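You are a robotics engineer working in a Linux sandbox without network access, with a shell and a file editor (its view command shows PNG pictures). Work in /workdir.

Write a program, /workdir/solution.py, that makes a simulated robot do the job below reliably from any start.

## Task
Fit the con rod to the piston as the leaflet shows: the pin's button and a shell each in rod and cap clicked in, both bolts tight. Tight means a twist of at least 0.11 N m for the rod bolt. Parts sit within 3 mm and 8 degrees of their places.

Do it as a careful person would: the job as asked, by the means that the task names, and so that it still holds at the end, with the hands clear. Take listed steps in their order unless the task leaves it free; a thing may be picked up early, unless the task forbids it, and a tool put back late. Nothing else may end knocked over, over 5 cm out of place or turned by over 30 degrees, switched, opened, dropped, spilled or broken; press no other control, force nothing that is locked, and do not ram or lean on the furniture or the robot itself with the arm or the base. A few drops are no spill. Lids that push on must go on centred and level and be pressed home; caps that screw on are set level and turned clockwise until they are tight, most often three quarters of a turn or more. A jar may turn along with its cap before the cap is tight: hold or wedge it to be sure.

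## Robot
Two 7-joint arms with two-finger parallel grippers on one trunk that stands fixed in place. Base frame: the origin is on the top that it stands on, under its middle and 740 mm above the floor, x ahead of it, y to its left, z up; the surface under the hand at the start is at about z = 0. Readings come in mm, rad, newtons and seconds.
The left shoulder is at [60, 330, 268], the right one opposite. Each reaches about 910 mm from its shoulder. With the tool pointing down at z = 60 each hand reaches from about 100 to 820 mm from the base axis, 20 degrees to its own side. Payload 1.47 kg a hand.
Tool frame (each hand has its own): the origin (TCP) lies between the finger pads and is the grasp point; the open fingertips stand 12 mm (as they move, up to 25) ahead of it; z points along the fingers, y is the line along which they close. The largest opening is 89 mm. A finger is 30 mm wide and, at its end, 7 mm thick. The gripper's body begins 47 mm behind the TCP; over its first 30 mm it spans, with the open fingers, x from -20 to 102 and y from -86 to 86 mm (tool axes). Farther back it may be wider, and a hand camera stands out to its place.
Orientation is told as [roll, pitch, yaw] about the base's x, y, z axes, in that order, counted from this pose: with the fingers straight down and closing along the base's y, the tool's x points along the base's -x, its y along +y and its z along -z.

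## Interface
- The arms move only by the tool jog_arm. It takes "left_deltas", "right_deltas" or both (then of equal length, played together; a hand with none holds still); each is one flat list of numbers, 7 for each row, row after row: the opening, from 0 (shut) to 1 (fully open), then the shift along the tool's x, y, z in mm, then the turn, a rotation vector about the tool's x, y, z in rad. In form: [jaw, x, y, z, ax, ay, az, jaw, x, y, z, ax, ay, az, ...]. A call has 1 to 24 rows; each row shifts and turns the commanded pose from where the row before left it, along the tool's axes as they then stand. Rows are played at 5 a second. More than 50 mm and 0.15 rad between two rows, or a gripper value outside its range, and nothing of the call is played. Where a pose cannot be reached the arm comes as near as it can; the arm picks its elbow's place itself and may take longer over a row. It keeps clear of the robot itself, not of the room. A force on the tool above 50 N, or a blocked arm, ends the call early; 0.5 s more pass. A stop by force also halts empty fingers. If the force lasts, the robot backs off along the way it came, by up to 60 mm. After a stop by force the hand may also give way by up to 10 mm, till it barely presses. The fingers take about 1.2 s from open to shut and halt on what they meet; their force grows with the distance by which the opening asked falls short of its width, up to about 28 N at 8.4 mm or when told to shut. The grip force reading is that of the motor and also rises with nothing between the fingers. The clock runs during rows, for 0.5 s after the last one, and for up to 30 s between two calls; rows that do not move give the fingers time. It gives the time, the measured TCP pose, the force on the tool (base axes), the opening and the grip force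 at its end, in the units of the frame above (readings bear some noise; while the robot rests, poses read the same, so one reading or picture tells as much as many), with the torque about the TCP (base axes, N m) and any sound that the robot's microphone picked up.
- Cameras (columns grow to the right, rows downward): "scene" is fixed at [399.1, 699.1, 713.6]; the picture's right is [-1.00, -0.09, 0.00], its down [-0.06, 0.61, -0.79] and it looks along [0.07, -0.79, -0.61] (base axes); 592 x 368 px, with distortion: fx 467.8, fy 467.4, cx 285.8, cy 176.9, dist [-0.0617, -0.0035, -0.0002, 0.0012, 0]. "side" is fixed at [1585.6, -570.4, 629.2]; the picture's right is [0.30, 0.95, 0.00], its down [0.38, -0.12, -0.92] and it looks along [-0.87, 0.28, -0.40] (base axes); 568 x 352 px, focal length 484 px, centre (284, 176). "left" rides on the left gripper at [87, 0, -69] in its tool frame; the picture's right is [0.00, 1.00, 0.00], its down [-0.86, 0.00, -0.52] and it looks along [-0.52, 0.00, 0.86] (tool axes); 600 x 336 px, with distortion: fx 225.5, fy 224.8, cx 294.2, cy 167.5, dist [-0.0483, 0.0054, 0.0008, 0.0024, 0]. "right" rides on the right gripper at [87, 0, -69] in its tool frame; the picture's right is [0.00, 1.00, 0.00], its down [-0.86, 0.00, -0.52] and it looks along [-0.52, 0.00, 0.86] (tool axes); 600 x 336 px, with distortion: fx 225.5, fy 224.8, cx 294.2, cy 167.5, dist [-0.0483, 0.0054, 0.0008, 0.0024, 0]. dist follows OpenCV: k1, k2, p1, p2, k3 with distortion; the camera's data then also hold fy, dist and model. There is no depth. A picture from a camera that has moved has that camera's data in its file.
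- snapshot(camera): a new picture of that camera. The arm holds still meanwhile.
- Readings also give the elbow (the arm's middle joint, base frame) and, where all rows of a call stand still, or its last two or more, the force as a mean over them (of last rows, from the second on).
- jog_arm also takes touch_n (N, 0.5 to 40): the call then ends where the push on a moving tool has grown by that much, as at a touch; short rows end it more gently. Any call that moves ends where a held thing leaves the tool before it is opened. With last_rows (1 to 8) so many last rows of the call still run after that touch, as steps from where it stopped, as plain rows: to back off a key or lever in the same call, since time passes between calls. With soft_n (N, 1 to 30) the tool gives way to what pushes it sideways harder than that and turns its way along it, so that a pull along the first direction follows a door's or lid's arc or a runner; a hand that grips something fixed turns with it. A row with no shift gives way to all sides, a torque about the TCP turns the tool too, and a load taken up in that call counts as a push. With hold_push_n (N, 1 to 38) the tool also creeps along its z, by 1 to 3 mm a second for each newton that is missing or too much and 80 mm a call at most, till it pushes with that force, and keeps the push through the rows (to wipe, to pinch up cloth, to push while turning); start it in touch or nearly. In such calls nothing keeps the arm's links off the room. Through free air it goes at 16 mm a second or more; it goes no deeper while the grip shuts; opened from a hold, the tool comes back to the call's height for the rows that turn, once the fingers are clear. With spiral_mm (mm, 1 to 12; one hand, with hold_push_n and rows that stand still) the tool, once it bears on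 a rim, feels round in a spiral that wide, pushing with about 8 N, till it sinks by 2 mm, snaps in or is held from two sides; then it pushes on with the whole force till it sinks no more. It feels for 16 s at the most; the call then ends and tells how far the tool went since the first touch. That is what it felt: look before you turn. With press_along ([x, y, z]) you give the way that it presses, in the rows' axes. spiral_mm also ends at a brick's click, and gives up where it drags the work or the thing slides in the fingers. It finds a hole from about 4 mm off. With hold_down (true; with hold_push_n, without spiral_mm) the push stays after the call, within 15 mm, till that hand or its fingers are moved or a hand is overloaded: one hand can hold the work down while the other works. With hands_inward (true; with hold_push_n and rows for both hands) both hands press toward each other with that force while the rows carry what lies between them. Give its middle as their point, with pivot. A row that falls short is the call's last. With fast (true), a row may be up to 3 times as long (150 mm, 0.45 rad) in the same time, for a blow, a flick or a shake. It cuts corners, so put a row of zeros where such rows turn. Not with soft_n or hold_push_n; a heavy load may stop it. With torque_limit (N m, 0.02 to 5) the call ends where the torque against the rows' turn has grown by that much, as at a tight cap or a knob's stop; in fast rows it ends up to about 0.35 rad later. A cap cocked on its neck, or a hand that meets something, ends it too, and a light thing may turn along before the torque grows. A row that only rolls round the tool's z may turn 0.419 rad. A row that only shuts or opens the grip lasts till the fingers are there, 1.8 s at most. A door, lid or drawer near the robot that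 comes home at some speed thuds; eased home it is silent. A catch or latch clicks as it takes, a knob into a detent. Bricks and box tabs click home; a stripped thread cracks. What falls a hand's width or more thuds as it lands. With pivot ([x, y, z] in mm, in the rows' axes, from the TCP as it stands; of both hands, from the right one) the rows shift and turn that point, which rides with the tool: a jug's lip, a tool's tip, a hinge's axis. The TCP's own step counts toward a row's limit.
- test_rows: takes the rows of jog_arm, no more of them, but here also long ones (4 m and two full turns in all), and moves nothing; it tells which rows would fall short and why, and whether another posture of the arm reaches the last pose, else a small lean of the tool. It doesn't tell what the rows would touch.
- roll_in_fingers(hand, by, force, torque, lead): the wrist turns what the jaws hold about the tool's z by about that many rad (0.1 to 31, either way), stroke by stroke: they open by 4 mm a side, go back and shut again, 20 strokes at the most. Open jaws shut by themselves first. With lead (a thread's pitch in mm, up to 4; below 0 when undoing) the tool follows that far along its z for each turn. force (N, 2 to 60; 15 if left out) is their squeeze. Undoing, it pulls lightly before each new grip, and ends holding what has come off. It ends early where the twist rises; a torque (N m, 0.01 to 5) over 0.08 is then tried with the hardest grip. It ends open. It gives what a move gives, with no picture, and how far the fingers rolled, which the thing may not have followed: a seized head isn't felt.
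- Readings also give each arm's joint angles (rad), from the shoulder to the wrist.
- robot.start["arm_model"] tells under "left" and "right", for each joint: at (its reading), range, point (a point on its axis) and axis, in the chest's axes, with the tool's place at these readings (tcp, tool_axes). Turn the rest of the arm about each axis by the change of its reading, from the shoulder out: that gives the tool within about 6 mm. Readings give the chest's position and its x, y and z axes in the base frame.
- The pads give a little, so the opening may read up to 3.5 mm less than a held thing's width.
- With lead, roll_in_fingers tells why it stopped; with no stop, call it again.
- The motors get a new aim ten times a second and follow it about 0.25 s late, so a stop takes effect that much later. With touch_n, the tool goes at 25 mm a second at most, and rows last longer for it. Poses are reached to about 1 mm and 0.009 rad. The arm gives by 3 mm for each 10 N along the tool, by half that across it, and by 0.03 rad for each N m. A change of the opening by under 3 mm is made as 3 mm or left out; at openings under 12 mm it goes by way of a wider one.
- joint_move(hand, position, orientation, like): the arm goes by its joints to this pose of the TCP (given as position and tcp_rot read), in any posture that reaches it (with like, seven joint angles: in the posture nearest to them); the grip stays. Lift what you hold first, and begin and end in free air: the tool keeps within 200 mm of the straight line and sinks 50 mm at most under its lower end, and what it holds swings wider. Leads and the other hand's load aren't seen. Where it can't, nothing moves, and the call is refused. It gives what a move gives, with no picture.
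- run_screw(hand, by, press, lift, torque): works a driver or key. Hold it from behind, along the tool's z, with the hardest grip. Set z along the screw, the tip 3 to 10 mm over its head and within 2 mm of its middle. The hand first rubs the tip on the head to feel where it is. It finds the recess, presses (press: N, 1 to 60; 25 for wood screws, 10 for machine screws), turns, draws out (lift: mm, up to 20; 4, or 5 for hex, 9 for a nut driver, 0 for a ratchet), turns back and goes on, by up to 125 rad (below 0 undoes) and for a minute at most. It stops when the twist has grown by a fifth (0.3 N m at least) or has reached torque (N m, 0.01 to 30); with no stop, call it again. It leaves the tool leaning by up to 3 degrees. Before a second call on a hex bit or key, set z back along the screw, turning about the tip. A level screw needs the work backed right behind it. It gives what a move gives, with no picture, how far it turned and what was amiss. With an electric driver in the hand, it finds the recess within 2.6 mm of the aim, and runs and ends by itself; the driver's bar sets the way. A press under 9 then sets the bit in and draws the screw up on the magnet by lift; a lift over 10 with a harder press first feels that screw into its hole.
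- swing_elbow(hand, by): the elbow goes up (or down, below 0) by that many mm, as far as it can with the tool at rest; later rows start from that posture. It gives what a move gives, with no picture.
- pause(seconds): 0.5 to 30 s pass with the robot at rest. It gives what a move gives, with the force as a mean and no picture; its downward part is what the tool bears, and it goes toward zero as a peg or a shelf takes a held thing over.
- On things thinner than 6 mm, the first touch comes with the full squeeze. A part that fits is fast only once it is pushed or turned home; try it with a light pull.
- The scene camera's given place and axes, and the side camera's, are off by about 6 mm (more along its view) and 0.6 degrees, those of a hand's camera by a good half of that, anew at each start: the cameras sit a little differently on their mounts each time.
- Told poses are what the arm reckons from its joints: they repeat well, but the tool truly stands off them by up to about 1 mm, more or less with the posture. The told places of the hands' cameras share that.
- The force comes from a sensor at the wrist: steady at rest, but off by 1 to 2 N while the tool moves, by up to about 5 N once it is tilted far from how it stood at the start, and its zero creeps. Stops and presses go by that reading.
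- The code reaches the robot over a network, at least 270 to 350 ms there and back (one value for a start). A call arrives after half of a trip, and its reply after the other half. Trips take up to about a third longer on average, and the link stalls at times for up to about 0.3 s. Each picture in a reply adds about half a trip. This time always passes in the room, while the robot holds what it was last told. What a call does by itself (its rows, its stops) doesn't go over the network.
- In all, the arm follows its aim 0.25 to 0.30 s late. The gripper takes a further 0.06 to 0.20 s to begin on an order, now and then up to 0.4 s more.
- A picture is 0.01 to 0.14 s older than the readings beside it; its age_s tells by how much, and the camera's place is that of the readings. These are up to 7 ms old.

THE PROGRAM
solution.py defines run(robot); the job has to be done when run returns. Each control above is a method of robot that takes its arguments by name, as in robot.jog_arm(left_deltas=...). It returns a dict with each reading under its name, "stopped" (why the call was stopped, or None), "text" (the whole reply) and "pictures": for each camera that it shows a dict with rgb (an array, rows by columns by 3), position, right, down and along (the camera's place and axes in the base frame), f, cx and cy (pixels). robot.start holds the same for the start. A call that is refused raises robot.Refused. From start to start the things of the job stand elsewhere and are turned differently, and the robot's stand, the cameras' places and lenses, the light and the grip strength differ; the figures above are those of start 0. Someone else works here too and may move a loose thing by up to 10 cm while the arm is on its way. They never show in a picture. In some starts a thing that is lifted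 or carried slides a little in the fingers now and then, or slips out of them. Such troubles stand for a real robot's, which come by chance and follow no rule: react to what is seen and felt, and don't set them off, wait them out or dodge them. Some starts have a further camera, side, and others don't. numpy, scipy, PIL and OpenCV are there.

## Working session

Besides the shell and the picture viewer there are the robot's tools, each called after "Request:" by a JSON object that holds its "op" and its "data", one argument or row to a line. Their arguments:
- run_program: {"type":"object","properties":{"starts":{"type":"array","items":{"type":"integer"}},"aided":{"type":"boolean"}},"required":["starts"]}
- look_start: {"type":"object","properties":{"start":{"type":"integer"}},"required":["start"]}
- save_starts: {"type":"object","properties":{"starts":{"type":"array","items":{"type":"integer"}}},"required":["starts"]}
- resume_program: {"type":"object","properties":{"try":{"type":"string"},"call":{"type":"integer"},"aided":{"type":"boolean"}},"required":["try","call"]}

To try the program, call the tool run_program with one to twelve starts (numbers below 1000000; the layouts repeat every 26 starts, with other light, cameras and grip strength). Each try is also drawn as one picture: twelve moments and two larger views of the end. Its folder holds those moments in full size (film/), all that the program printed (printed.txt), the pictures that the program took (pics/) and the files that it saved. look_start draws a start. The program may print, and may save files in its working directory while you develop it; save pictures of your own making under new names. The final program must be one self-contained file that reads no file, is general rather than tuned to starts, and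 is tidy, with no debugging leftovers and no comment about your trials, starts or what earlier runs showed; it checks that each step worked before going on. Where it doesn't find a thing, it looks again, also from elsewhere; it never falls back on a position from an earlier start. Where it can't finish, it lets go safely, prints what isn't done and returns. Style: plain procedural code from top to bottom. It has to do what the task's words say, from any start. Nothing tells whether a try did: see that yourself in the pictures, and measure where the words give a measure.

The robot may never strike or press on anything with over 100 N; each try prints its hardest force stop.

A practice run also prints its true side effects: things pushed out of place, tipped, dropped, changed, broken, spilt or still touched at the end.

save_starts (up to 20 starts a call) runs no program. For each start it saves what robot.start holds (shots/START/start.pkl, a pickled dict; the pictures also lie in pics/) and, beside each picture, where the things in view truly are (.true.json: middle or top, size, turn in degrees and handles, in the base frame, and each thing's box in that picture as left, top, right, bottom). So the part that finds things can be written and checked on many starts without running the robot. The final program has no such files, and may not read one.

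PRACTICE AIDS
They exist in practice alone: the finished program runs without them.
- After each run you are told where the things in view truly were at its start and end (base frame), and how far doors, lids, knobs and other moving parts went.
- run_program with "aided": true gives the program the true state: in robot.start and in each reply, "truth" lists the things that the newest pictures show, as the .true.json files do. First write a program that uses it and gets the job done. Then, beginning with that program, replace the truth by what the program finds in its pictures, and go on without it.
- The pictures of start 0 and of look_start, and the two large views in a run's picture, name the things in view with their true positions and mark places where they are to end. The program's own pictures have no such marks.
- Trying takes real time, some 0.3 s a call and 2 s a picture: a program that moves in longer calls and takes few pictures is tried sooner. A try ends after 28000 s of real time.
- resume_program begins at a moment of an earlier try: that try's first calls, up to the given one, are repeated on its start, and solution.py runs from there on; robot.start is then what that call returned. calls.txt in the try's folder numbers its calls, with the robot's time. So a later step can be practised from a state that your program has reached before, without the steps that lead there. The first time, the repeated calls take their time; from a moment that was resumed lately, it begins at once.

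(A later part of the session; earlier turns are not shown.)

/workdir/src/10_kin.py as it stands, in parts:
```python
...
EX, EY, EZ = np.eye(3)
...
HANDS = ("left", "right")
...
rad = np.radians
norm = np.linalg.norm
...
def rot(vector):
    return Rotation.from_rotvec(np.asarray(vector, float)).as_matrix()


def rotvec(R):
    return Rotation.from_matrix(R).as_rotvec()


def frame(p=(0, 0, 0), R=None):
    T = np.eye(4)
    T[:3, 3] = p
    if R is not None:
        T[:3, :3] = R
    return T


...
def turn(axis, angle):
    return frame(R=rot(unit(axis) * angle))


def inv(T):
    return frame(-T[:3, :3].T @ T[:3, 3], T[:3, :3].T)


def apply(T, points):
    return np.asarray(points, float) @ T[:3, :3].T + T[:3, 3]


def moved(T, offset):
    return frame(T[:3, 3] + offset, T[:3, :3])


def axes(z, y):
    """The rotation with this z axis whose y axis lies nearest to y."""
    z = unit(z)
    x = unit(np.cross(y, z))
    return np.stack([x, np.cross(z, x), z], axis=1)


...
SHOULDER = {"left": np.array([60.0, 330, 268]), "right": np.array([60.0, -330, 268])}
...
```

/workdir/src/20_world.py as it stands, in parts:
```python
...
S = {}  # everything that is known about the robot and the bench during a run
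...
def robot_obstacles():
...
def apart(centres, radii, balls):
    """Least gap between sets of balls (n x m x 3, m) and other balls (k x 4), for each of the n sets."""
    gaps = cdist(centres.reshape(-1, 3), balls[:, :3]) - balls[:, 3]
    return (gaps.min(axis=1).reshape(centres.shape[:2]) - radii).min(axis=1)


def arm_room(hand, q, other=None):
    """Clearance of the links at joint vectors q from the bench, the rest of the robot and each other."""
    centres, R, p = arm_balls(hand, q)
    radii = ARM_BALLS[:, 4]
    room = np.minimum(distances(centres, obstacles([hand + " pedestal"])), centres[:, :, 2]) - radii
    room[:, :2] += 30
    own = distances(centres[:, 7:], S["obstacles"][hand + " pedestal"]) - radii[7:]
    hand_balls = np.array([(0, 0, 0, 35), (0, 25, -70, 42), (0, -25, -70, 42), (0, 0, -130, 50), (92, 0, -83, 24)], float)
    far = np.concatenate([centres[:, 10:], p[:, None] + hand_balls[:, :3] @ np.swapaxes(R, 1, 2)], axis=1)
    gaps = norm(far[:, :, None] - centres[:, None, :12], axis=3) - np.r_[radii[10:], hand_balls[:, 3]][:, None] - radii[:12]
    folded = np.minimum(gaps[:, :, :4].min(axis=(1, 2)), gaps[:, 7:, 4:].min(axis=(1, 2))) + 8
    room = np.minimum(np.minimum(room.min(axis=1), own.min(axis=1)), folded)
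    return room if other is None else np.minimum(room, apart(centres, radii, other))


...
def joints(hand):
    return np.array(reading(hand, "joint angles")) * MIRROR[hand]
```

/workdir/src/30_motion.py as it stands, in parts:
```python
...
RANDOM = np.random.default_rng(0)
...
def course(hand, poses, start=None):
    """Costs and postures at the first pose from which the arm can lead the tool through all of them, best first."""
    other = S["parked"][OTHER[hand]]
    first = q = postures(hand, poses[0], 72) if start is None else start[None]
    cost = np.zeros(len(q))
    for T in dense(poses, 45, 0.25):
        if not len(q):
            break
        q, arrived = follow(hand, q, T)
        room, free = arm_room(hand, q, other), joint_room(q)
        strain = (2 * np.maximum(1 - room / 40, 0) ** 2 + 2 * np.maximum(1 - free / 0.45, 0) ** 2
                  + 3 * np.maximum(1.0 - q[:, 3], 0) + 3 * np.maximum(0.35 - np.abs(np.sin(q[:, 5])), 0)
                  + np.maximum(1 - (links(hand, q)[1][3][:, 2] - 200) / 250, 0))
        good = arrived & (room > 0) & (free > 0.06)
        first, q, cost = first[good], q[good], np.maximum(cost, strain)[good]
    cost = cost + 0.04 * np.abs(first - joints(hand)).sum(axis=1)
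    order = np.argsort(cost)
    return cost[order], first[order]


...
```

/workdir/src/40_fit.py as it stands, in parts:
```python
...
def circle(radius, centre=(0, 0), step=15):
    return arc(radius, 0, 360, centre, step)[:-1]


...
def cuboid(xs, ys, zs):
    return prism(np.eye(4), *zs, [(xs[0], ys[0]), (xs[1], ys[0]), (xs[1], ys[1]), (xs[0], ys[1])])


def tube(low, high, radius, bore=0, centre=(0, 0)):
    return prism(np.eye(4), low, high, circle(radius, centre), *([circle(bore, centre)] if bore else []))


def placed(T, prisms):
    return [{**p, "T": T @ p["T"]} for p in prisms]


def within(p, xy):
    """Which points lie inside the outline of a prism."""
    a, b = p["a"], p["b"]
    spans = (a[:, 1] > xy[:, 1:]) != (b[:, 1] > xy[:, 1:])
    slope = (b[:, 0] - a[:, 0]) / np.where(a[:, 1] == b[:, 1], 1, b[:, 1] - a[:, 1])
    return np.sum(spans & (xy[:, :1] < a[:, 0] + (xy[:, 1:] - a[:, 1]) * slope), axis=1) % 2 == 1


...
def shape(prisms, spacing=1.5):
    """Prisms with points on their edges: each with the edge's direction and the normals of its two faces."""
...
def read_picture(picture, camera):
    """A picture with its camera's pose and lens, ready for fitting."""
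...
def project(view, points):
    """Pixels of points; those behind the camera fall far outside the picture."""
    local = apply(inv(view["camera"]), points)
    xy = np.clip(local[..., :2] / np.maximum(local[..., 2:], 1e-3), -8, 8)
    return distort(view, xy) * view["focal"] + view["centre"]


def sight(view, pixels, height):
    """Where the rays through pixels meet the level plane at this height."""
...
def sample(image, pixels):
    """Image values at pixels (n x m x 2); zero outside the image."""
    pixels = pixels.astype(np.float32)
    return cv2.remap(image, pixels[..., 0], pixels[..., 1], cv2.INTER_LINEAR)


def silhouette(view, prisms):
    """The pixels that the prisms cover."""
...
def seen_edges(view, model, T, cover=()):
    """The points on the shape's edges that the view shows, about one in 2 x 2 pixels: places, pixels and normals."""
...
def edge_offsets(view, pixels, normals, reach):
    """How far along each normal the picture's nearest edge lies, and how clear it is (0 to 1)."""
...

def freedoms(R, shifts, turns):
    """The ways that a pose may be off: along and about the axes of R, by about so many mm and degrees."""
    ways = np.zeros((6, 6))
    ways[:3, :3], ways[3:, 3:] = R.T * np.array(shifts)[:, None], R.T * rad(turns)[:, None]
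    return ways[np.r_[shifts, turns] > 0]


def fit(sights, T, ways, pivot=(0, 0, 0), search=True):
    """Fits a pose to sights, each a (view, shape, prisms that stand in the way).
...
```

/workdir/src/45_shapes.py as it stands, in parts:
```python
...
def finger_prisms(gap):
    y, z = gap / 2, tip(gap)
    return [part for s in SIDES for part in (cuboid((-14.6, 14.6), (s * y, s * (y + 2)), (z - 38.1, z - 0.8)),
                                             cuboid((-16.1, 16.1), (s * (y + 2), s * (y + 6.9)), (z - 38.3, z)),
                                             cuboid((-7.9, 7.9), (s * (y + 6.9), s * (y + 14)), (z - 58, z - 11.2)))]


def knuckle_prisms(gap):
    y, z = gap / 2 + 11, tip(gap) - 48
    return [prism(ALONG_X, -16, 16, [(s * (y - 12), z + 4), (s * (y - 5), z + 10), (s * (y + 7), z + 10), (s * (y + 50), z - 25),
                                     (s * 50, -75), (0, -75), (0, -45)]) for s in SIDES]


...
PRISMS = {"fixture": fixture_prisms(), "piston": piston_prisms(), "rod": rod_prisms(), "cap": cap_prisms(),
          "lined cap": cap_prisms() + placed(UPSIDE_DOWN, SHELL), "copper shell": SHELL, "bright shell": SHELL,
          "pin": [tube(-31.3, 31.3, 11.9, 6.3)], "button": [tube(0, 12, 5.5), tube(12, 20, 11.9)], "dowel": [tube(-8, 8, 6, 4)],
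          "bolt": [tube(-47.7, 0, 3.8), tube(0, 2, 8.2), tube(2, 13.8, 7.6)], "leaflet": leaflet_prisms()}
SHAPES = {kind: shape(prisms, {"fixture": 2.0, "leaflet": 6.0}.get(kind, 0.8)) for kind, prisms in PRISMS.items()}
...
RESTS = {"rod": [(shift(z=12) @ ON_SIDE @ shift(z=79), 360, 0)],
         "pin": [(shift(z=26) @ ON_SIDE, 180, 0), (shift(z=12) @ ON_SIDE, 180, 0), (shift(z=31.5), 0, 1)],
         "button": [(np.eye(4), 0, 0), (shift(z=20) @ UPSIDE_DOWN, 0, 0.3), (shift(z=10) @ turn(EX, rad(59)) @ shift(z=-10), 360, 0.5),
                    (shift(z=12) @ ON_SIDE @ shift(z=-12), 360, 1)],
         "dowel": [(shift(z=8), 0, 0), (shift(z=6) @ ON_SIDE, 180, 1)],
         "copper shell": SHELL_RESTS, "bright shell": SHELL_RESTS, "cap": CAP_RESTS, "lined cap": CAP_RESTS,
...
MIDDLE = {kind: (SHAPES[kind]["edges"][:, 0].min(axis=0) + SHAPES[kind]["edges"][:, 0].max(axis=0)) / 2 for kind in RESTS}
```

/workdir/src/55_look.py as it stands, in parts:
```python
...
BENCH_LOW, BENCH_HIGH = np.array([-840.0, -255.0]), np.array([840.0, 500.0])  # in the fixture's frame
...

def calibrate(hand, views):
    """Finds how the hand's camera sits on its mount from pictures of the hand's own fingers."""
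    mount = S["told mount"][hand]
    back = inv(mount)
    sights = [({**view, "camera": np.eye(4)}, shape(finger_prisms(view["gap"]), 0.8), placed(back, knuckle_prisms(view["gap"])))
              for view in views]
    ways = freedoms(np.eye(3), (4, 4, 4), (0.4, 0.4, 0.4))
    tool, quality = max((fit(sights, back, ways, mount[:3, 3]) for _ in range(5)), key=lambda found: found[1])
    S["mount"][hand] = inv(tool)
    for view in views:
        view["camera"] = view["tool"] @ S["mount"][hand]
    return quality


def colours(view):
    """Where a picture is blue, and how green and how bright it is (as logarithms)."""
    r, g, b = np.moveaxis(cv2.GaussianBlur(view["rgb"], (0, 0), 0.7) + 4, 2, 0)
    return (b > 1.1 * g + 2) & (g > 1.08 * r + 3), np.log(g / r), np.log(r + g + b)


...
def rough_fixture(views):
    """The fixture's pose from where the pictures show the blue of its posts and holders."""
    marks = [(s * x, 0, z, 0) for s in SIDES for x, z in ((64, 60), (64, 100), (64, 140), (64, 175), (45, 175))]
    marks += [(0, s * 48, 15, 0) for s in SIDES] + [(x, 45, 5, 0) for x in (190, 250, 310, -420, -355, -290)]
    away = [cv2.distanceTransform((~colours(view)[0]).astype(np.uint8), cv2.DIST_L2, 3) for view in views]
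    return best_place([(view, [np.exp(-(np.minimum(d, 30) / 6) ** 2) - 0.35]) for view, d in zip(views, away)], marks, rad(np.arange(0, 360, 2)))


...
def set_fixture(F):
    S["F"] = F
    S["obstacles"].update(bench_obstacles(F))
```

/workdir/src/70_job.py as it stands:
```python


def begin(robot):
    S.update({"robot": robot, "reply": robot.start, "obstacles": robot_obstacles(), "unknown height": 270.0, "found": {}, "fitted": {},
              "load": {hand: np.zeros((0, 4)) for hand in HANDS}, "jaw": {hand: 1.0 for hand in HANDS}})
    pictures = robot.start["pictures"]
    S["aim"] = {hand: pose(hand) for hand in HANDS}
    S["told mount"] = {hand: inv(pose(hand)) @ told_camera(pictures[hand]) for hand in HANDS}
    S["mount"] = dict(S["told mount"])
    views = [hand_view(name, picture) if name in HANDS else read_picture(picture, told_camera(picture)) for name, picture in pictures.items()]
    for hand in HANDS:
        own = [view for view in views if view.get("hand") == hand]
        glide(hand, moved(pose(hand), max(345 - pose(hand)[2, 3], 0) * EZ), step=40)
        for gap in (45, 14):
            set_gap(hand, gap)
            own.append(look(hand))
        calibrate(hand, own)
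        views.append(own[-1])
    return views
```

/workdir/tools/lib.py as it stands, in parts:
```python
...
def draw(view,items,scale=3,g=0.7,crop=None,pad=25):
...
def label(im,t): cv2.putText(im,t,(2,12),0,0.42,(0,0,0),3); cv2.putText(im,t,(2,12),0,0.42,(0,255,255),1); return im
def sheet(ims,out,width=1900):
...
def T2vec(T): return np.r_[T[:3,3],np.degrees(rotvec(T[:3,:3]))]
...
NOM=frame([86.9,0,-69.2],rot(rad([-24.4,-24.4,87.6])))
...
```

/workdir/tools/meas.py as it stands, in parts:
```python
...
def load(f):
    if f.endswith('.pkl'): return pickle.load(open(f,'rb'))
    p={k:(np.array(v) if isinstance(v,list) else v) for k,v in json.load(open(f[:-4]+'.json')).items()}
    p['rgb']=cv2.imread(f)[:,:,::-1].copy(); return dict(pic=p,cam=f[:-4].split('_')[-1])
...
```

```bash
cd /workdir && python3 - <<'EOF'
s=open('src/20_world.py').read()
s=s.replace('''    return room if other is None else np.minimum(room, apart(centres, radii, other))
''','''    if other is None:
        return room
    return np.minimum(room, apart(np.concatenate([centres, far[:, 7:]], axis=1), np.r_[radii, hand_balls[:, 3] + 22], other))
''')
open('src/20_world.py','w').write(s)
s=open('src/30_motion.py').read()
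s=s.replace('''    cost = cost + 0.04 * np.abs(first - joints(hand)).sum(axis=1)
''','''    cost = cost + 0.04 * np.abs(first - joints(hand)).sum(axis=1) + max((SHOULDER[hand][1] - poses[0][1, 3]) / SHOULDER[hand][1] - 1, 0)
''')
open('src/30_motion.py','w').write(s)
EOF
cat > src/57_find.py <<'EOF'


# ----------------------------------------------------------------------------------------------
# Finding the loose parts
# ----------------------------------------------------------------------------------------------
def solid_prism(solid):
    T, half, radius = solid
    return placed(T, [tube(-half[2], half[2], radius) if radius else cuboid(*zip(-half, half))])[0]


def standing(skip=()):
    """Prisms of all that stands on the bench for good, or has been fitted, and can hide a part."""
    found = [solid_prism(solid) for solids in robot_obstacles().values() for solid in solids]
    return found + [p for name, (kind, T) in S["fitted"].items() if name not in skip for p in placed(T, PRISMS[kind])]


def arm_mask(view):
    mask = silhouette(view, view["gripper"])
    depth = apply(inv(view["camera"]), view["arms"][:, :3])[:, 2]
    for ball in view["arms"][depth > view["arms"][:, 3]]:
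        across = axes(ball[:3] - view["camera"][:3, 3], EY + 0.3 * EX)[:, :2]
        cv2.fillConvexPoly(mask, np.round(project(view, ball[:3] + circle(ball[3] + 4) @ across.T)).astype(np.int32), 1)
    return mask


def read_bench(view):
    """Adds to a view which pixels show free bench top, and how much each differs from the mat (0 to 1)."""
    blue, green, bright = colours(view)
    rows, columns = green.shape
    pixels = np.stack(np.meshgrid(np.arange(0, columns, 4), np.arange(0, rows, 4)), axis=2) + 1.5
    spots = apply(inv(S["F"]), sight(view, pixels, 0))[..., :2]
    bench = np.all((spots > BENCH_LOW) & (spots < BENCH_HIGH), axis=2).astype(np.uint8)
    covered = cv2.dilate(arm_mask(view) | silhouette(view, standing()), np.ones((5, 5), np.uint8))
    free = (cv2.resize(bench, None, fx=4, fy=4, interpolation=cv2.INTER_NEAREST)[:rows, :columns] > 0) & (covered == 0)
    mat = free & ~blue & (green > 0.6 * np.median(green[free])) if free.any() else free
    usual = []
    for layer in (green, bright):
        small = [cv2.resize((mat * a).astype(np.float32), None, fx=0.25, fy=0.25, interpolation=cv2.INTER_AREA) for a in (layer, 1)]
        total, share = (cv2.GaussianBlur(a, (0, 0), 3.5) + 0.01 * cv2.GaussianBlur(a, (0, 0), 15) + 1e-5 * a.mean() for a in small)
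        usual.append(cv2.resize(total / np.maximum(share, 1e-12), (columns, rows)))
    greyer = np.clip(((usual[0] - green) / np.maximum(usual[0], 0.15) - 0.25) / 0.5, 0, 1)
    lit = np.clip((np.abs(bright - usual[1]) - 0.2) / 0.5, 0, 1)
    view.update(free=free, green=green, shade=bright - usual[1], foreign=((1 - (1 - greyer) * (1 - lit)) * free * ~blue).astype(np.float32))
    return view


def surface_points(kind):
    """Points spread over a part's surface, in its own frame."""
    found = []
    for p in PRISMS[kind]:
        grid = np.stack(np.meshgrid(*[np.arange(a + 0.7, b, 1.5) for a, b in zip(p["a"].min(axis=0), p["a"].max(axis=0))]), axis=2).reshape(-1, 2)
        grid = grid[within(p, grid)]
        levels = np.linspace(p["low"] + 0.5, p["high"] - 0.5, int((p["high"] - p["low"]) / 1.5) + 1)
        found.append(apply(p["T"], np.c_[np.tile(grid, (len(levels), 1)), np.repeat(levels, len(grid))]))
    found = np.concatenate(found)
    return found[RANDOM.permutation(len(found))[:2500]]


POINTS = {kind: surface_points(kind) for kind in RESTS}
SIZE = {kind: norm(POINTS[kind] - MIDDLE[kind], axis=1).max() for kind in RESTS}


def stencil(view, kind, T, scale):
    """A part's outline in a view shrunk by scale, with a band round it, and the pixel of its first corner."""
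    pixels = (project(view, apply(T, POINTS[kind])) + 0.5) / scale - 0.5
    corner = np.floor(pixels.min(axis=0)).astype(int) - 4
    cells = np.round(pixels - corner).astype(int)
    inside = np.zeros(cells.max(axis=0)[::-1] + 5, np.uint8)
    inside[cells[:, 1], cells[:, 0]] = 1
    inside = cv2.morphologyEx(inside, cv2.MORPH_CLOSE, np.ones((3, 3), np.uint8))
    return inside.astype(np.float32), (cv2.dilate(inside, np.ones((7, 7), np.uint8)) - inside).astype(np.float32), corner


def guesses(view, kinds, near=None, radius=0.0):
    """Poses at which parts of these kinds would explain a patch that differs from the mat: (overlap, kind, rest, pose)."""
    labels, _ = ndimage.label(ndimage.binary_closing(view["foreign"] > 0.5, iterations=2))
    found = []
    for number, box in enumerate(ndimage.find_objects(labels), 1):
        pixels = np.argwhere(labels[box] == number)[:, ::-1] + [box[1].start, box[0].start]
        spot = sight(view, pixels.mean(axis=0), 12)
        ray = spot - view["camera"][:3, 3]
        grain = (ray @ view["camera"][:3, 2]) / view["focal"][0]
        if grain > 2.6 or -ray[2] < 0.45 * norm(ray) or (near is not None and norm((spot - near)[:2]) > radius + 40):
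            continue
        scale = max(1.0, 1.5 / grain)
        foreign, free = (cv2.resize(view[name].astype(np.float32), None, fx=1 / scale, fy=1 / scale, interpolation=cv2.INTER_AREA)
                         for name in ("foreign", "free"))
        low, high = pixels.min(axis=0) / scale, pixels.max(axis=0) / scale
        for kind in kinds:
            for rest, (lying, period, rarity) in enumerate(RESTS[kind]):
                tries = []
                for angle in rad(np.arange(0, period or 1, 10 if SIZE[kind] > 28 else 15)):
                    T = turn(EZ, angle) @ lying
                    T = moved(T, (spot - apply(T, MIDDLE[kind])) * [1, 1, 0])
                    inside, band, corner = stencil(view, kind, T, scale)
                    if not 0.2 < len(pixels) / scale ** 2 / inside.sum() < (60 if rarity == 0 else 3):
                        break
                    size = np.array(inside.shape[::-1])
                    first = np.minimum(low - size * 0.5, high - size * 0.8).astype(int)
                    area = np.stack(np.meshgrid(*[np.arange(a, b) for a, b in zip(first, np.maximum(high + size * 0.5, low + size * 0.8) + 4)]), axis=2)
                    seen, known = sample(foreign, area), sample(free, area)
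                    hit, spill, shown = (cv2.matchTemplate(a, b, cv2.TM_CCORR) for a, b in ((seen, inside), (seen, band), (known, inside)))
                    overlap = hit / (0.7 * shown + 0.3 * inside.sum() + spill)
                    row, column = np.unravel_index(overlap.argmax(), overlap.shape)
                    middle = apply(T, MIDDLE[kind])
                    there = sight(view, project(view, middle) + (first + [column, row] - corner) * scale, middle[2])
                    tries.append((overlap[row, column], kind, rest, moved(T, there - middle)))
                found += sorted(tries, key=lambda entry: -entry[0])[:1]
    return [entry for entry in found if entry[0] > 0.25]
EOF
cat >> tools/lib.py <<'EOF'
import re
def load_dump(path):
    d=pickle.load(open(path,'rb')); S.clear(); S.update(d['S']); S['reply']=d['reply']
    def fat(v): return {**v,**read_picture(dict(rgb=v['rgb'],f=v['focal'][0],fy=v['focal'][1],cx=v['centre'][0],cy=v['centre'][1],dist=v['dist']),v['camera'])}
    return [fat(v) for v in d['views']]
KIND={'con rod':'rod','gudgeon pin':'pin','rod cap':'cap','ring dowel':'dowel','pin button':'button','copper bearing shell':'copper shell','bright bearing shell':'bright shell','rod bolt':'bolt','leaflet':'leaflet','slipper piston':'piston','parts carton':'carton'}
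def truth(s):
    T={}
    for k in range(s%26,40,26):
      for f in glob.glob(f'/workdir/shots/{k}/pics/*.true.json'):
        for t in json.load(open(f))['things']: T[(t['name'],tuple(t['centre']))]={**t,'kind':KIND[t['name']]}
    return list(T.values())
def true_F(s):
    p=[t for t in truth(s) if t['kind']=='piston'][0]; return frame([*p['centre'][:2],0],rot(EZ*rad(p['yaw'])))
EOF
cat > tools/t8.py <<'EOF'
exec(open('/workdir/tools/lib.py').read())
ims=[]
for s in (13,23):
    views=[v for v in load_dump(f'runs/017_start{s}/survey.pkl') if 'hand' in v]
    F=rough_fixture(views)[0]
    for k in range(2):
        F,q=fit([(v,SHAPES['fixture'],v['gripper']+placed(F,PRISMS['piston'])) for v in views],F,freedoms(np.eye(3),(5,5,0),(0,0,1.5)))
    print(T2vec(inv(true_F(s))@F),q); set_fixture(F); S['fitted']={'fixture':('fixture',F),'piston':('piston',F)}
    for t in truth(s):
        if t['kind']=='leaflet': L=frame([*t['centre'][:2],0],rot(EZ*rad(t['yaw']))); S['fitted']['leaflet']=('leaflet',L)
    for v in views[4:8]:
        read_bench(v); im=draw(v,[(SHAPES[k],T,v['gripper']) for k,T in S['fitted'].values()],scale=1,crop=[0,0,600,336])
        f=np.dstack([v['foreign']*255]*3).astype(np.uint8); f[~v['free']]=(90,40,40); ims+=[im,f]
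sheet(ims,'v/a.png',width=1300)
EOF
python3 tools/t8.py
```

```text
[0.79 2.79 0.   0.   0.   0.14] 0.39058156805403466
[0.08 0.04 0.   0.   0.   0.02] 0.5179712328005001
```

View /workdir/v/a.png

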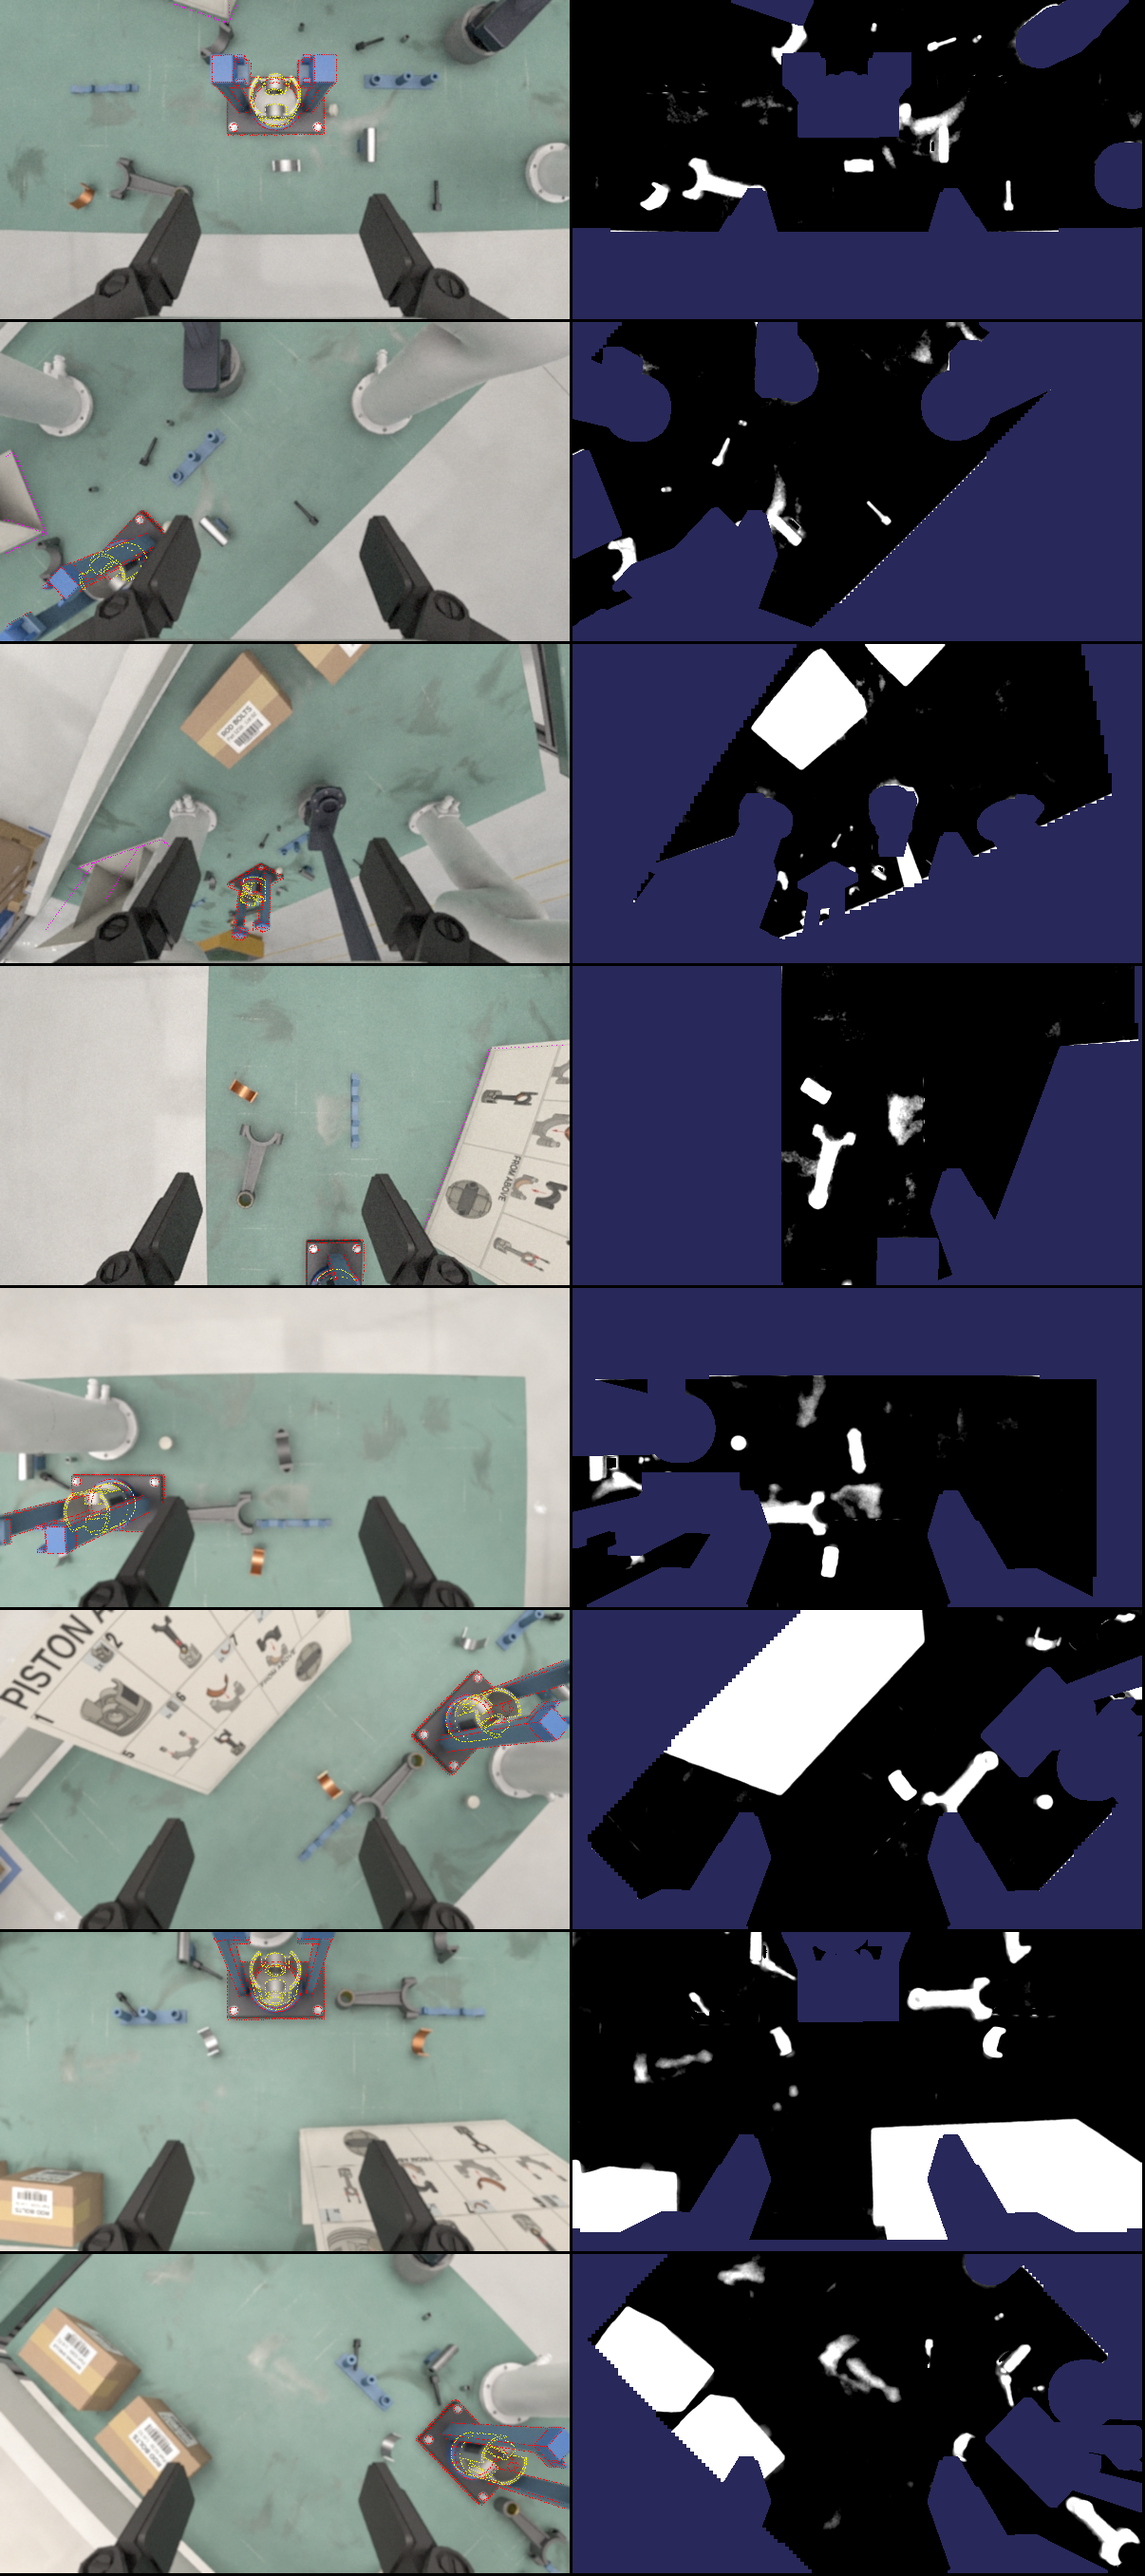

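```bash
cd /workdir && cat > tools/t9.py <<'EOF'
exec(open('/workdir/tools/lib.py').read())
for s in (1,11,13,15,18,19,21,22,23,25):
    views=[v for v in load_dump(f'runs/017_start{s}/survey.pkl') if 'hand' in v]
    F=true_F(s); out={h:[] for h in HANDS}
    for v in views:
        sg=[(v,SHAPES['fixture'],v['gripper']+placed(F,PRISMS['piston']))]
        if len(seen_edges(v,SHAPES['fixture'],F,sg[0][2])[0])<400: continue
        G,q=fit(sg,F,freedoms(np.eye(3),(3,3,2),(0,0,.5)))
        out[v['hand']].append('(%.1f %.1f %.1f q%.2f)'%(*(G[:3,3]-F[:3,3]),q))
    for h in HANDS:
        m=S['mount'][h]; print(s,h[0],np.r_[m[:3,3]-NOM[:3,3],np.degrees(rotvec(m[:3,:3]@NOM[:3,:3].T))],*out[h])
EOF
python3 tools/t9.py
```

```text
1 l [-0.95 -1.59  6.07 -0.1   0.07  0.14] (0.8 0.1 -0.8 q0.64) (0.8 0.1 -0.7 q0.65) (0.3 -0.2 -0.0 q0.66) (0.0 0.5 -1.9 q0.63)
1 r [ 1.45 -0.48  1.61 -0.08 -0.01  0.04] (0.1 -0.0 -0.2 q0.58) (0.5 0.4 -0.5 q0.61) (-0.4 -0.5 0.2 q0.62)
11 l [-2.31  3.01  0.17 -0.08 -0.01  0.01] (-0.4 -0.3 -0.9 q0.73) (-0.6 -0.1 -0.9 q0.71) (-1.4 0.1 -0.6 q0.62) (-3.2 -1.1 -0.7 q0.57)
11 r [ 0.4   3.21  2.1  -0.05  0.09 -0.28] (0.3 -0.0 -0.9 q0.55) (-0.2 -0.3 -0.9 q0.55) (-1.4 -0.4 0.1 q0.53) (-1.4 -0.1 -0.7 q0.55) (-1.4 0.4 -0.5 q0.55)
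13 l [-3.15 -0.61 -1.15 -0.1  -0.02 -0.19] (-3.8 -1.5 0.4 q0.62) (-3.3 -1.2 0.2 q0.63) (-1.7 -2.5 0.3 q0.55)
13 r [ 1.92 -0.77  2.75  0.29  0.1  -0.1 ] (-0.1 0.8 0.4 q0.57) (-0.1 0.8 0.4 q0.57) (0.2 -0.0 0.5 q0.58) (-1.0 0.1 0.1 q0.61)
15 l [-1.2   3.59  4.63  0.07  0.11 -0.37] (-3.0 -1.0 -0.4 q0.56) (-2.3 0.5 0.6 q0.54) (-1.0 -0.4 0.1 q0.57)
15 r [-1.91  1.2  -4.14 -0.03 -0.01 -0.01] (-1.2 0.8 0.1 q0.53)
18 l [-2.8   1.69 -2.95 -0.09 -0.12 -0.09] (-0.5 -0.7 -0.9 q0.60) (-0.9 -0.1 -0.8 q0.64) (-0.6 -0.4 -0.2 q0.65)
18 r [-2.42  2.72  1.59 -0.17 -0.1   0.11] (-1.6 -0.5 -0.0 q0.61) (-2.0 -0.2 -0.3 q0.63) (-2.0 -1.5 0.5 q0.63)
19 l [-2.05  0.63  0.35  0.16  0.04  0.  ] (-0.3 -0.6 -1.0 q0.64) (-1.2 -0.8 -1.6 q0.60)
19 r [ 2.8  -0.74  0.5  -0.13  0.   -0.12] (-2.5 0.3 1.4 q0.52) (-2.0 0.1 0.1 q0.61) (-2.8 -0.3 -0.7 q0.62) (-3.1 1.0 0.6 q0.57)
21 l [-1.36  2.53 -0.34 -0.27  0.05 -0.1 ] (1.1 -1.3 -0.2 q0.56) (1.1 -1.3 -0.1 q0.58) (0.8 -1.4 -0.1 q0.50) (0.7 -0.3 -1.7 q0.55) (0.7 -0.8 -0.5 q0.54)
21 r [-0.45 -1.4  -3.53 -0.08  0.02  0.12] (0.3 1.7 0.6 q0.56) (0.5 0.7 0.1 q0.47)
22 l [-1.5   0.63 -0.79 -0.02  0.03 -0.06] (-0.2 0.3 -0.1 q0.64) (-0.3 0.3 -0.0 q0.63) (-0.2 -0.4 -0.8 q0.58)
22 r [-1.2   0.17  2.65 -0.12  0.07 -0.33] (1.1 -0.7 0.3 q0.65) (0.6 -0.5 0.4 q0.65) (0.2 0.4 -0.2 q0.64) (0.2 -0.6 0.2 q0.63) (0.2 -0.8 0.5 q0.58) (0.3 -1.0 -0.3 q0.69)
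23 l [-0.35  2.    5.8  -0.06  0.12  0.07] (0.5 -0.7 -0.8 q0.54) (0.5 -0.6 -0.8 q0.53) (-0.1 -0.5 -0.2 q0.56) (-0.5 -0.5 -0.3 q0.53) (-0.2 0.2 0.4 q0.48) (-0.3 -0.1 -0.3 q0.51)
23 r [-1.63  3.26  5.43  0.26  0.06 -0.46] (0.9 0.1 -0.1 q0.64)
25 l [-4.78 -3.72  6.6   0.05  0.03 -0.16] (-0.3 0.1 -0.3 q0.61) (-0.6 0.2 -0.3 q0.66) (0.3 0.7 -0.0 q0.60) (-0.5 -0.6 -1.4 q0.57)
25 r [-3.39  0.8   5.81 -0.06 -0.01  0.03] (-2.6 -0.9 -0.8 q0.52) (-2.4 -1.4 -0.8 q0.53) (-1.8 -0.8 0.9 q0.52)
```

```bash
cd /workdir && python3 - <<'EOF'
s=open('src/40_fit.py').read()
a=s.index('def freedoms')
s=s[:a]+'''def freedoms(pivot, R, shifts, turns):
    """The ways that a pose may be off: along the axes of R and about them through a pivot, by about so many mm and degrees.

    Each is a row with the shift at the base's origin and the turn."""
    ways = np.zeros((6, 6))
    ways[:3, :3], ways[3:, 3:] = R.T * np.array(shifts)[:, None], R.T * rad(turns)[:, None]
    ways[3:, :3] = np.cross(pivot, ways[3:, 3:])
    return ways[np.r_[shifts, turns] > 0]


def displaced(T, move):
    pivot = T[:3, 3]
    half = rot(move[3:] / 2)
    return frame(pivot + half @ (move[:3] + np.cross(move[3:], pivot)), half @ half @ T[:3, :3])


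def align(sights, search):
    """Finds by how much of each way the shapes have to move to lie on the pictures' edges.

    A sight is a view, a shape, its pose, its ways, and prisms that stand in front of it.
    Gives the amounts, and the share of the shapes' edges that were found."""
    count = len(sights[0][3])
    amount = np.zeros(count)
    for spread, reach in ([(1.0, 0), (0.3, 0)] if search else []) + [(0, 2.5), (0, 2.0), (0, 1.5), (0, None)]:
        seen = []
        for view, model, T, ways, cover in sights:
            points, pixels, normals = seen_edges(view, model, displaced(T, amount @ ways), cover)
            if len(points):
                speed = ways[:, :3] + np.cross(ways[:, 3:], points[:, None])
                seen.append((view, pixels, normals, (project(view, points[:, None] + 0.01 * speed) - pixels[:, None]) * 100))
        if sum(len(s[1]) for s in seen) < 8:
            return amount, 0.0
        if spread:
            tries = RANDOM.normal(size=(int(1500 * spread), count)) * spread
            tries[0] = 0
            worth = []
            for view, pixels, normals, motion in seen:
                some = slice(None, None, len(pixels) // 200 + 1)
                x, y = normals[some].T
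                slants = sample(view["slants"], pixels[some] + np.tensordot(tries, motion[some], (1, 1)))
                worth.append(np.sum(slants * np.c_[x * x - 0.4 * y * y, 2.8 * x * y, y * y - 0.4 * x * x].astype(np.float32), axis=2))
            amount = amount + tries[np.argmax(np.hstack(worth).mean(axis=1) - 0.006 * np.sum((amount + tries) ** 2, axis=1))]
            continue
        offset, clear = np.hstack([edge_offsets(view, pixels, normals, reach or 1.5) for view, pixels, normals, _ in seen])
        if reach is None:
            return amount, float(np.mean(clear * np.exp(-(offset / 0.9) ** 2)))
        J = np.concatenate([np.sum(motion * normals[:, None], axis=2) for _, _, normals, motion in seen])
        trust = clear * np.concatenate([np.full(len(s[1]), min(1.0, 150 / len(s[1]))) for s in seen])
        step = np.zeros(count)
        for _ in range(4):
            weight = trust / (1 + ((offset - J @ step) / (0.3 * reach)) ** 2)
            step = np.linalg.solve(J.T @ (J * weight[:, None]) + np.eye(count), J.T @ (weight * offset) - amount)
        amount = amount + step


def fit(views, model, T, ways, cover=(), search=True):
    """The pose near T at which a shape fits these hand views best, and how well it does."""
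    amount, quality = align([(view, model, T, ways, view["gripper"] + list(cover)) for view in views], search)
    return displaced(T, amount @ ways), quality
'''
open('src/40_fit.py','w').write(s)

s=open('src/55_look.py').read()
a=s.index('def calibrate'); b=s.index('def colours')
s=s[:a]+'''def mount_ways(view, shifts, turns):
    return freedoms(view["camera"][:3, 3], view["tool"][:3, :3], (shifts,) * 3, (turns,) * 3)


def finger_sight(view, ways):
    return view, shape(finger_prisms(view["gap"]), 0.8), view["tool"], ways, placed(view["tool"], knuckle_prisms(view["gap"]))


def correct_mount(views, move):
    """Corrects a hand's camera by the move that its first view took for the things that it shows."""
    view = views[0]
    S["mount"][view["hand"]] = mount = inv(displaced(view["tool"], move)) @ view["camera"]
    for view in views:
        view["camera"] = view["tool"] @ mount


def calibrate_on_fingers(views):
    """Finds how a hand's camera sits on its mount from pictures of the hand's own fingers."""
    sights = [finger_sight(view, mount_ways(view, 4, 0.4)) for view in views]
    amount, _ = max((align(sights, True) for _ in range(5)), key=lambda found: found[1])
    correct_mount(views, amount @ sights[0][3])


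def calibrate_on_fixture(views, F):
    """Fits the fixture's pose and both cameras' mounts together, and tells how well they fit."""
    for search in (True, False, False):
        if search:
            F = fit(views, SHAPES["fixture"], F, freedoms(F[:3, 3], np.eye(3), (6, 6, 0), (0, 0, 1.5)), placed(F, PRISMS["piston"]))[0]
        own = np.zeros((15, 6))
        own[12:] = freedoms(F[:3, 3], np.eye(3), (3, 3, 0), (0, 0, 0.5))
        sights, firsts = [], {}
        for view in views:
            ways = np.zeros((15, 6))
            ways[6 * HANDS.index(view["hand"]):][:6] = mount_ways(view, 1.5, 0.4)
            firsts.setdefault(view["hand"], ways)
            sights += [finger_sight(view, ways), (view, SHAPES["fixture"], F, ways + own, view["gripper"] + placed(F, PRISMS["piston"]))]
        amount, quality = align(sights, False)
        F = displaced(F, amount @ own)
        for hand, ways in firsts.items():
            correct_mount([view for view in views if view["hand"] == hand], amount @ ways)
    return F, quality


'''+s[b:]
open('src/55_look.py','w').write(s)
s=open('src/70_job.py').read()
s=s.replace("calibrate(hand, own)\n        views.append(own[-1])","calibrate_on_fingers(own)\n        views += own[1:]")
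open('src/70_job.py','w').write(s)
EOF
cat > tools/t9.py <<'EOF'
exec(open('/workdir/tools/lib.py').read())
for s in (1,11,13,15,18,19,21,22,23,25):
    views=[v for v in load_dump(f'runs/017_start{s}/survey.pkl') if 'hand' in v]
    t=time.time(); G,q=calibrate_on_fixture(views,rough_fixture(views)[0]); F=true_F(s); out={h:[] for h in HANDS}; print(s,T2vec(inv(F)@G)[[0,1,5]],round(q,2),round(time.time()-t,1)); F=G
    for v in views:
        if len(seen_edges(v,SHAPES['fixture'],F,v['gripper']+placed(F,PRISMS['piston']))[0])<400: continue
        G,q=fit([v],SHAPES['fixture'],F,freedoms(F[:3,3],np.eye(3),(3,3,2),(0,0,.5)),placed(F,PRISMS['piston']))
        out[v['hand']].append('(%.1f %.1f %.1f)'%(*(G[:3,3]-F[:3,3]),))
    for h in HANDS:
        m=S['mount'][h]; print('   ',h[0],np.r_[m[:3,3]-NOM[:3,3],np.degrees(rotvec(m[:3,:3]@NOM[:3,:3].T))],*out[h])
EOF
python3 tools/t9.py
```

```text
1 [ 0.22 -0.33  0.1 ] 0.57 3.2
    l [-0.9  -1.33  6.23 -0.03  0.01  0.24] (0.5 -0.6 -0.7) (0.5 -0.6 -0.6) (0.5 -0.4 -0.2) (-0.0 -0.6 -1.5)
    r [ 1.35 -0.47  1.34 -0.16  0.15  0.1 ] (-0.4 -0.1 -0.1) (0.0 0.3 -0.3) (-0.9 -0.9 0.2)
11 [ 0.16 -0.3   0.07] 0.54 3.0
    l [-2.18  3.06  0.2   0.01 -0.1  -0.01] (0.4 -0.5 -0.6) (0.3 -0.4 -0.6) (-0.2 -0.2 -0.4) (-2.1 -1.5 -0.7)
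    r [ 0.68  3.01  2.33 -0.09 -0.11 -0.35] (1.0 0.9 -0.2) (0.6 0.6 -0.3) (-0.0 -0.1 -0.0) (-0.4 0.8 -0.4) (-0.4 0.6 -0.7)
13 [-0.03  0.45  0.11] 0.56 3.4
    l [-2.51 -1.01 -0.19 -0.26 -0.66 -0.31] (-0.3 -0.3 -0.2) (0.3 -0.0 -0.5) (-0.1 -0.1 -0.3)
    r [ 2.08 -0.76  2.98  0.45 -0.03 -0.19] (0.2 0.2 -0.2) (0.2 0.2 -0.1) (0.2 0.1 0.3) (-0.7 0.3 0.2)
15 [ 0.13 -0.2  -0.01] 0.55 2.0
    l [-0.9   3.44  5.14  0.12 -0.17 -0.5 ] (-0.6 -0.9 -1.1) (-0.4 0.1 0.1) (0.2 -0.1 -0.2)
    r [-1.86  1.37 -4.02  0.01 -0.08  0.06] (-0.3 0.4 -0.3)
18 [0.62 0.49 0.03] 0.57 3.2
    l [-2.71  1.77 -2.89 -0.05 -0.21 -0.07] (0.5 -0.9 -0.8) (0.2 -0.3 -0.6) (0.3 -0.1 -0.2)
    r [-2.08  2.68  1.73 -0.24 -0.3   0.15] (-0.1 -0.1 0.2) (-0.3 0.1 -0.1) (-0.3 -1.4 0.9)
19 [-0.06 -0.39  0.  ] 0.6 2.9
    l [-2.29  0.68  0.19  0.22  0.19 -0.  ] (-0.3 -0.5 -0.8) (-1.4 -1.4 -1.2)
    r [ 3.42 -0.85  1.3  -0.17 -0.52 -0.15] (0.3 0.4 0.4) (0.2 0.2 -0.1) (-0.1 0.3 -0.5) (-0.2 0.5 -0.6)
21 [ 0.47 -0.37 -0.01] 0.52 2.7
    l [-1.71  2.51 -0.75 -0.28  0.33 -0.12] (0.1 -0.4 -0.6) (0.1 -0.4 -0.5) (0.1 -0.5 -0.2) (-0.3 -0.6 -1.4) (-0.3 -0.3 -0.2)
    r [-0.8  -0.82 -3.91  0.1   0.29  0.32] (-0.2 0.3 -0.2) (0.1 0.5 -0.2)
22 [-0.41  0.19  0.07] 0.58 3.4
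    l [-1.55  0.75 -0.59  0.1  -0.03 -0.07] (-0.0 0.1 -0.1) (-0.0 0.1 -0.0) (0.3 -0.4 -0.7)
    r [-1.34  0.05  2.55 -0.15  0.17 -0.37] (0.5 -0.2 0.4) (0.0 -0.0 0.5) (-0.3 0.4 -0.2) (-0.5 -0.4 0.3) (-0.5 -0.6 0.4) (-0.1 -0.4 -0.2)
23 [ 0.05 -0.14 -0.02] 0.52 2.8
    l [-0.3   2.02  5.85 -0.05  0.1   0.08] (0.7 -0.7 -0.8) (0.6 -0.6 -0.8) (0.0 -0.5 -0.2) (-0.3 -0.3 -0.3) (-0.0 0.2 0.4) (-0.0 -0.1 -0.4)
    r [-1.66  3.2   5.22  0.3   0.18 -0.53] (-0.0 -0.0 0.1)
25 [ 0.41 -0.07 -0.03] 0.5 3.1
    l [-4.74 -3.98  6.51  0.02  0.06 -0.28] (0.2 -0.2 -0.3) (-0.2 -0.1 -0.3) (0.4 0.1 0.0) (0.0 -0.2 -1.5)
    r [-3.09  0.76  6.25 -0.27 -0.3   0.15] (-0.6 -0.2 0.0) (-0.2 -0.4 -0.1) (0.1 -0.8 1.2)
```

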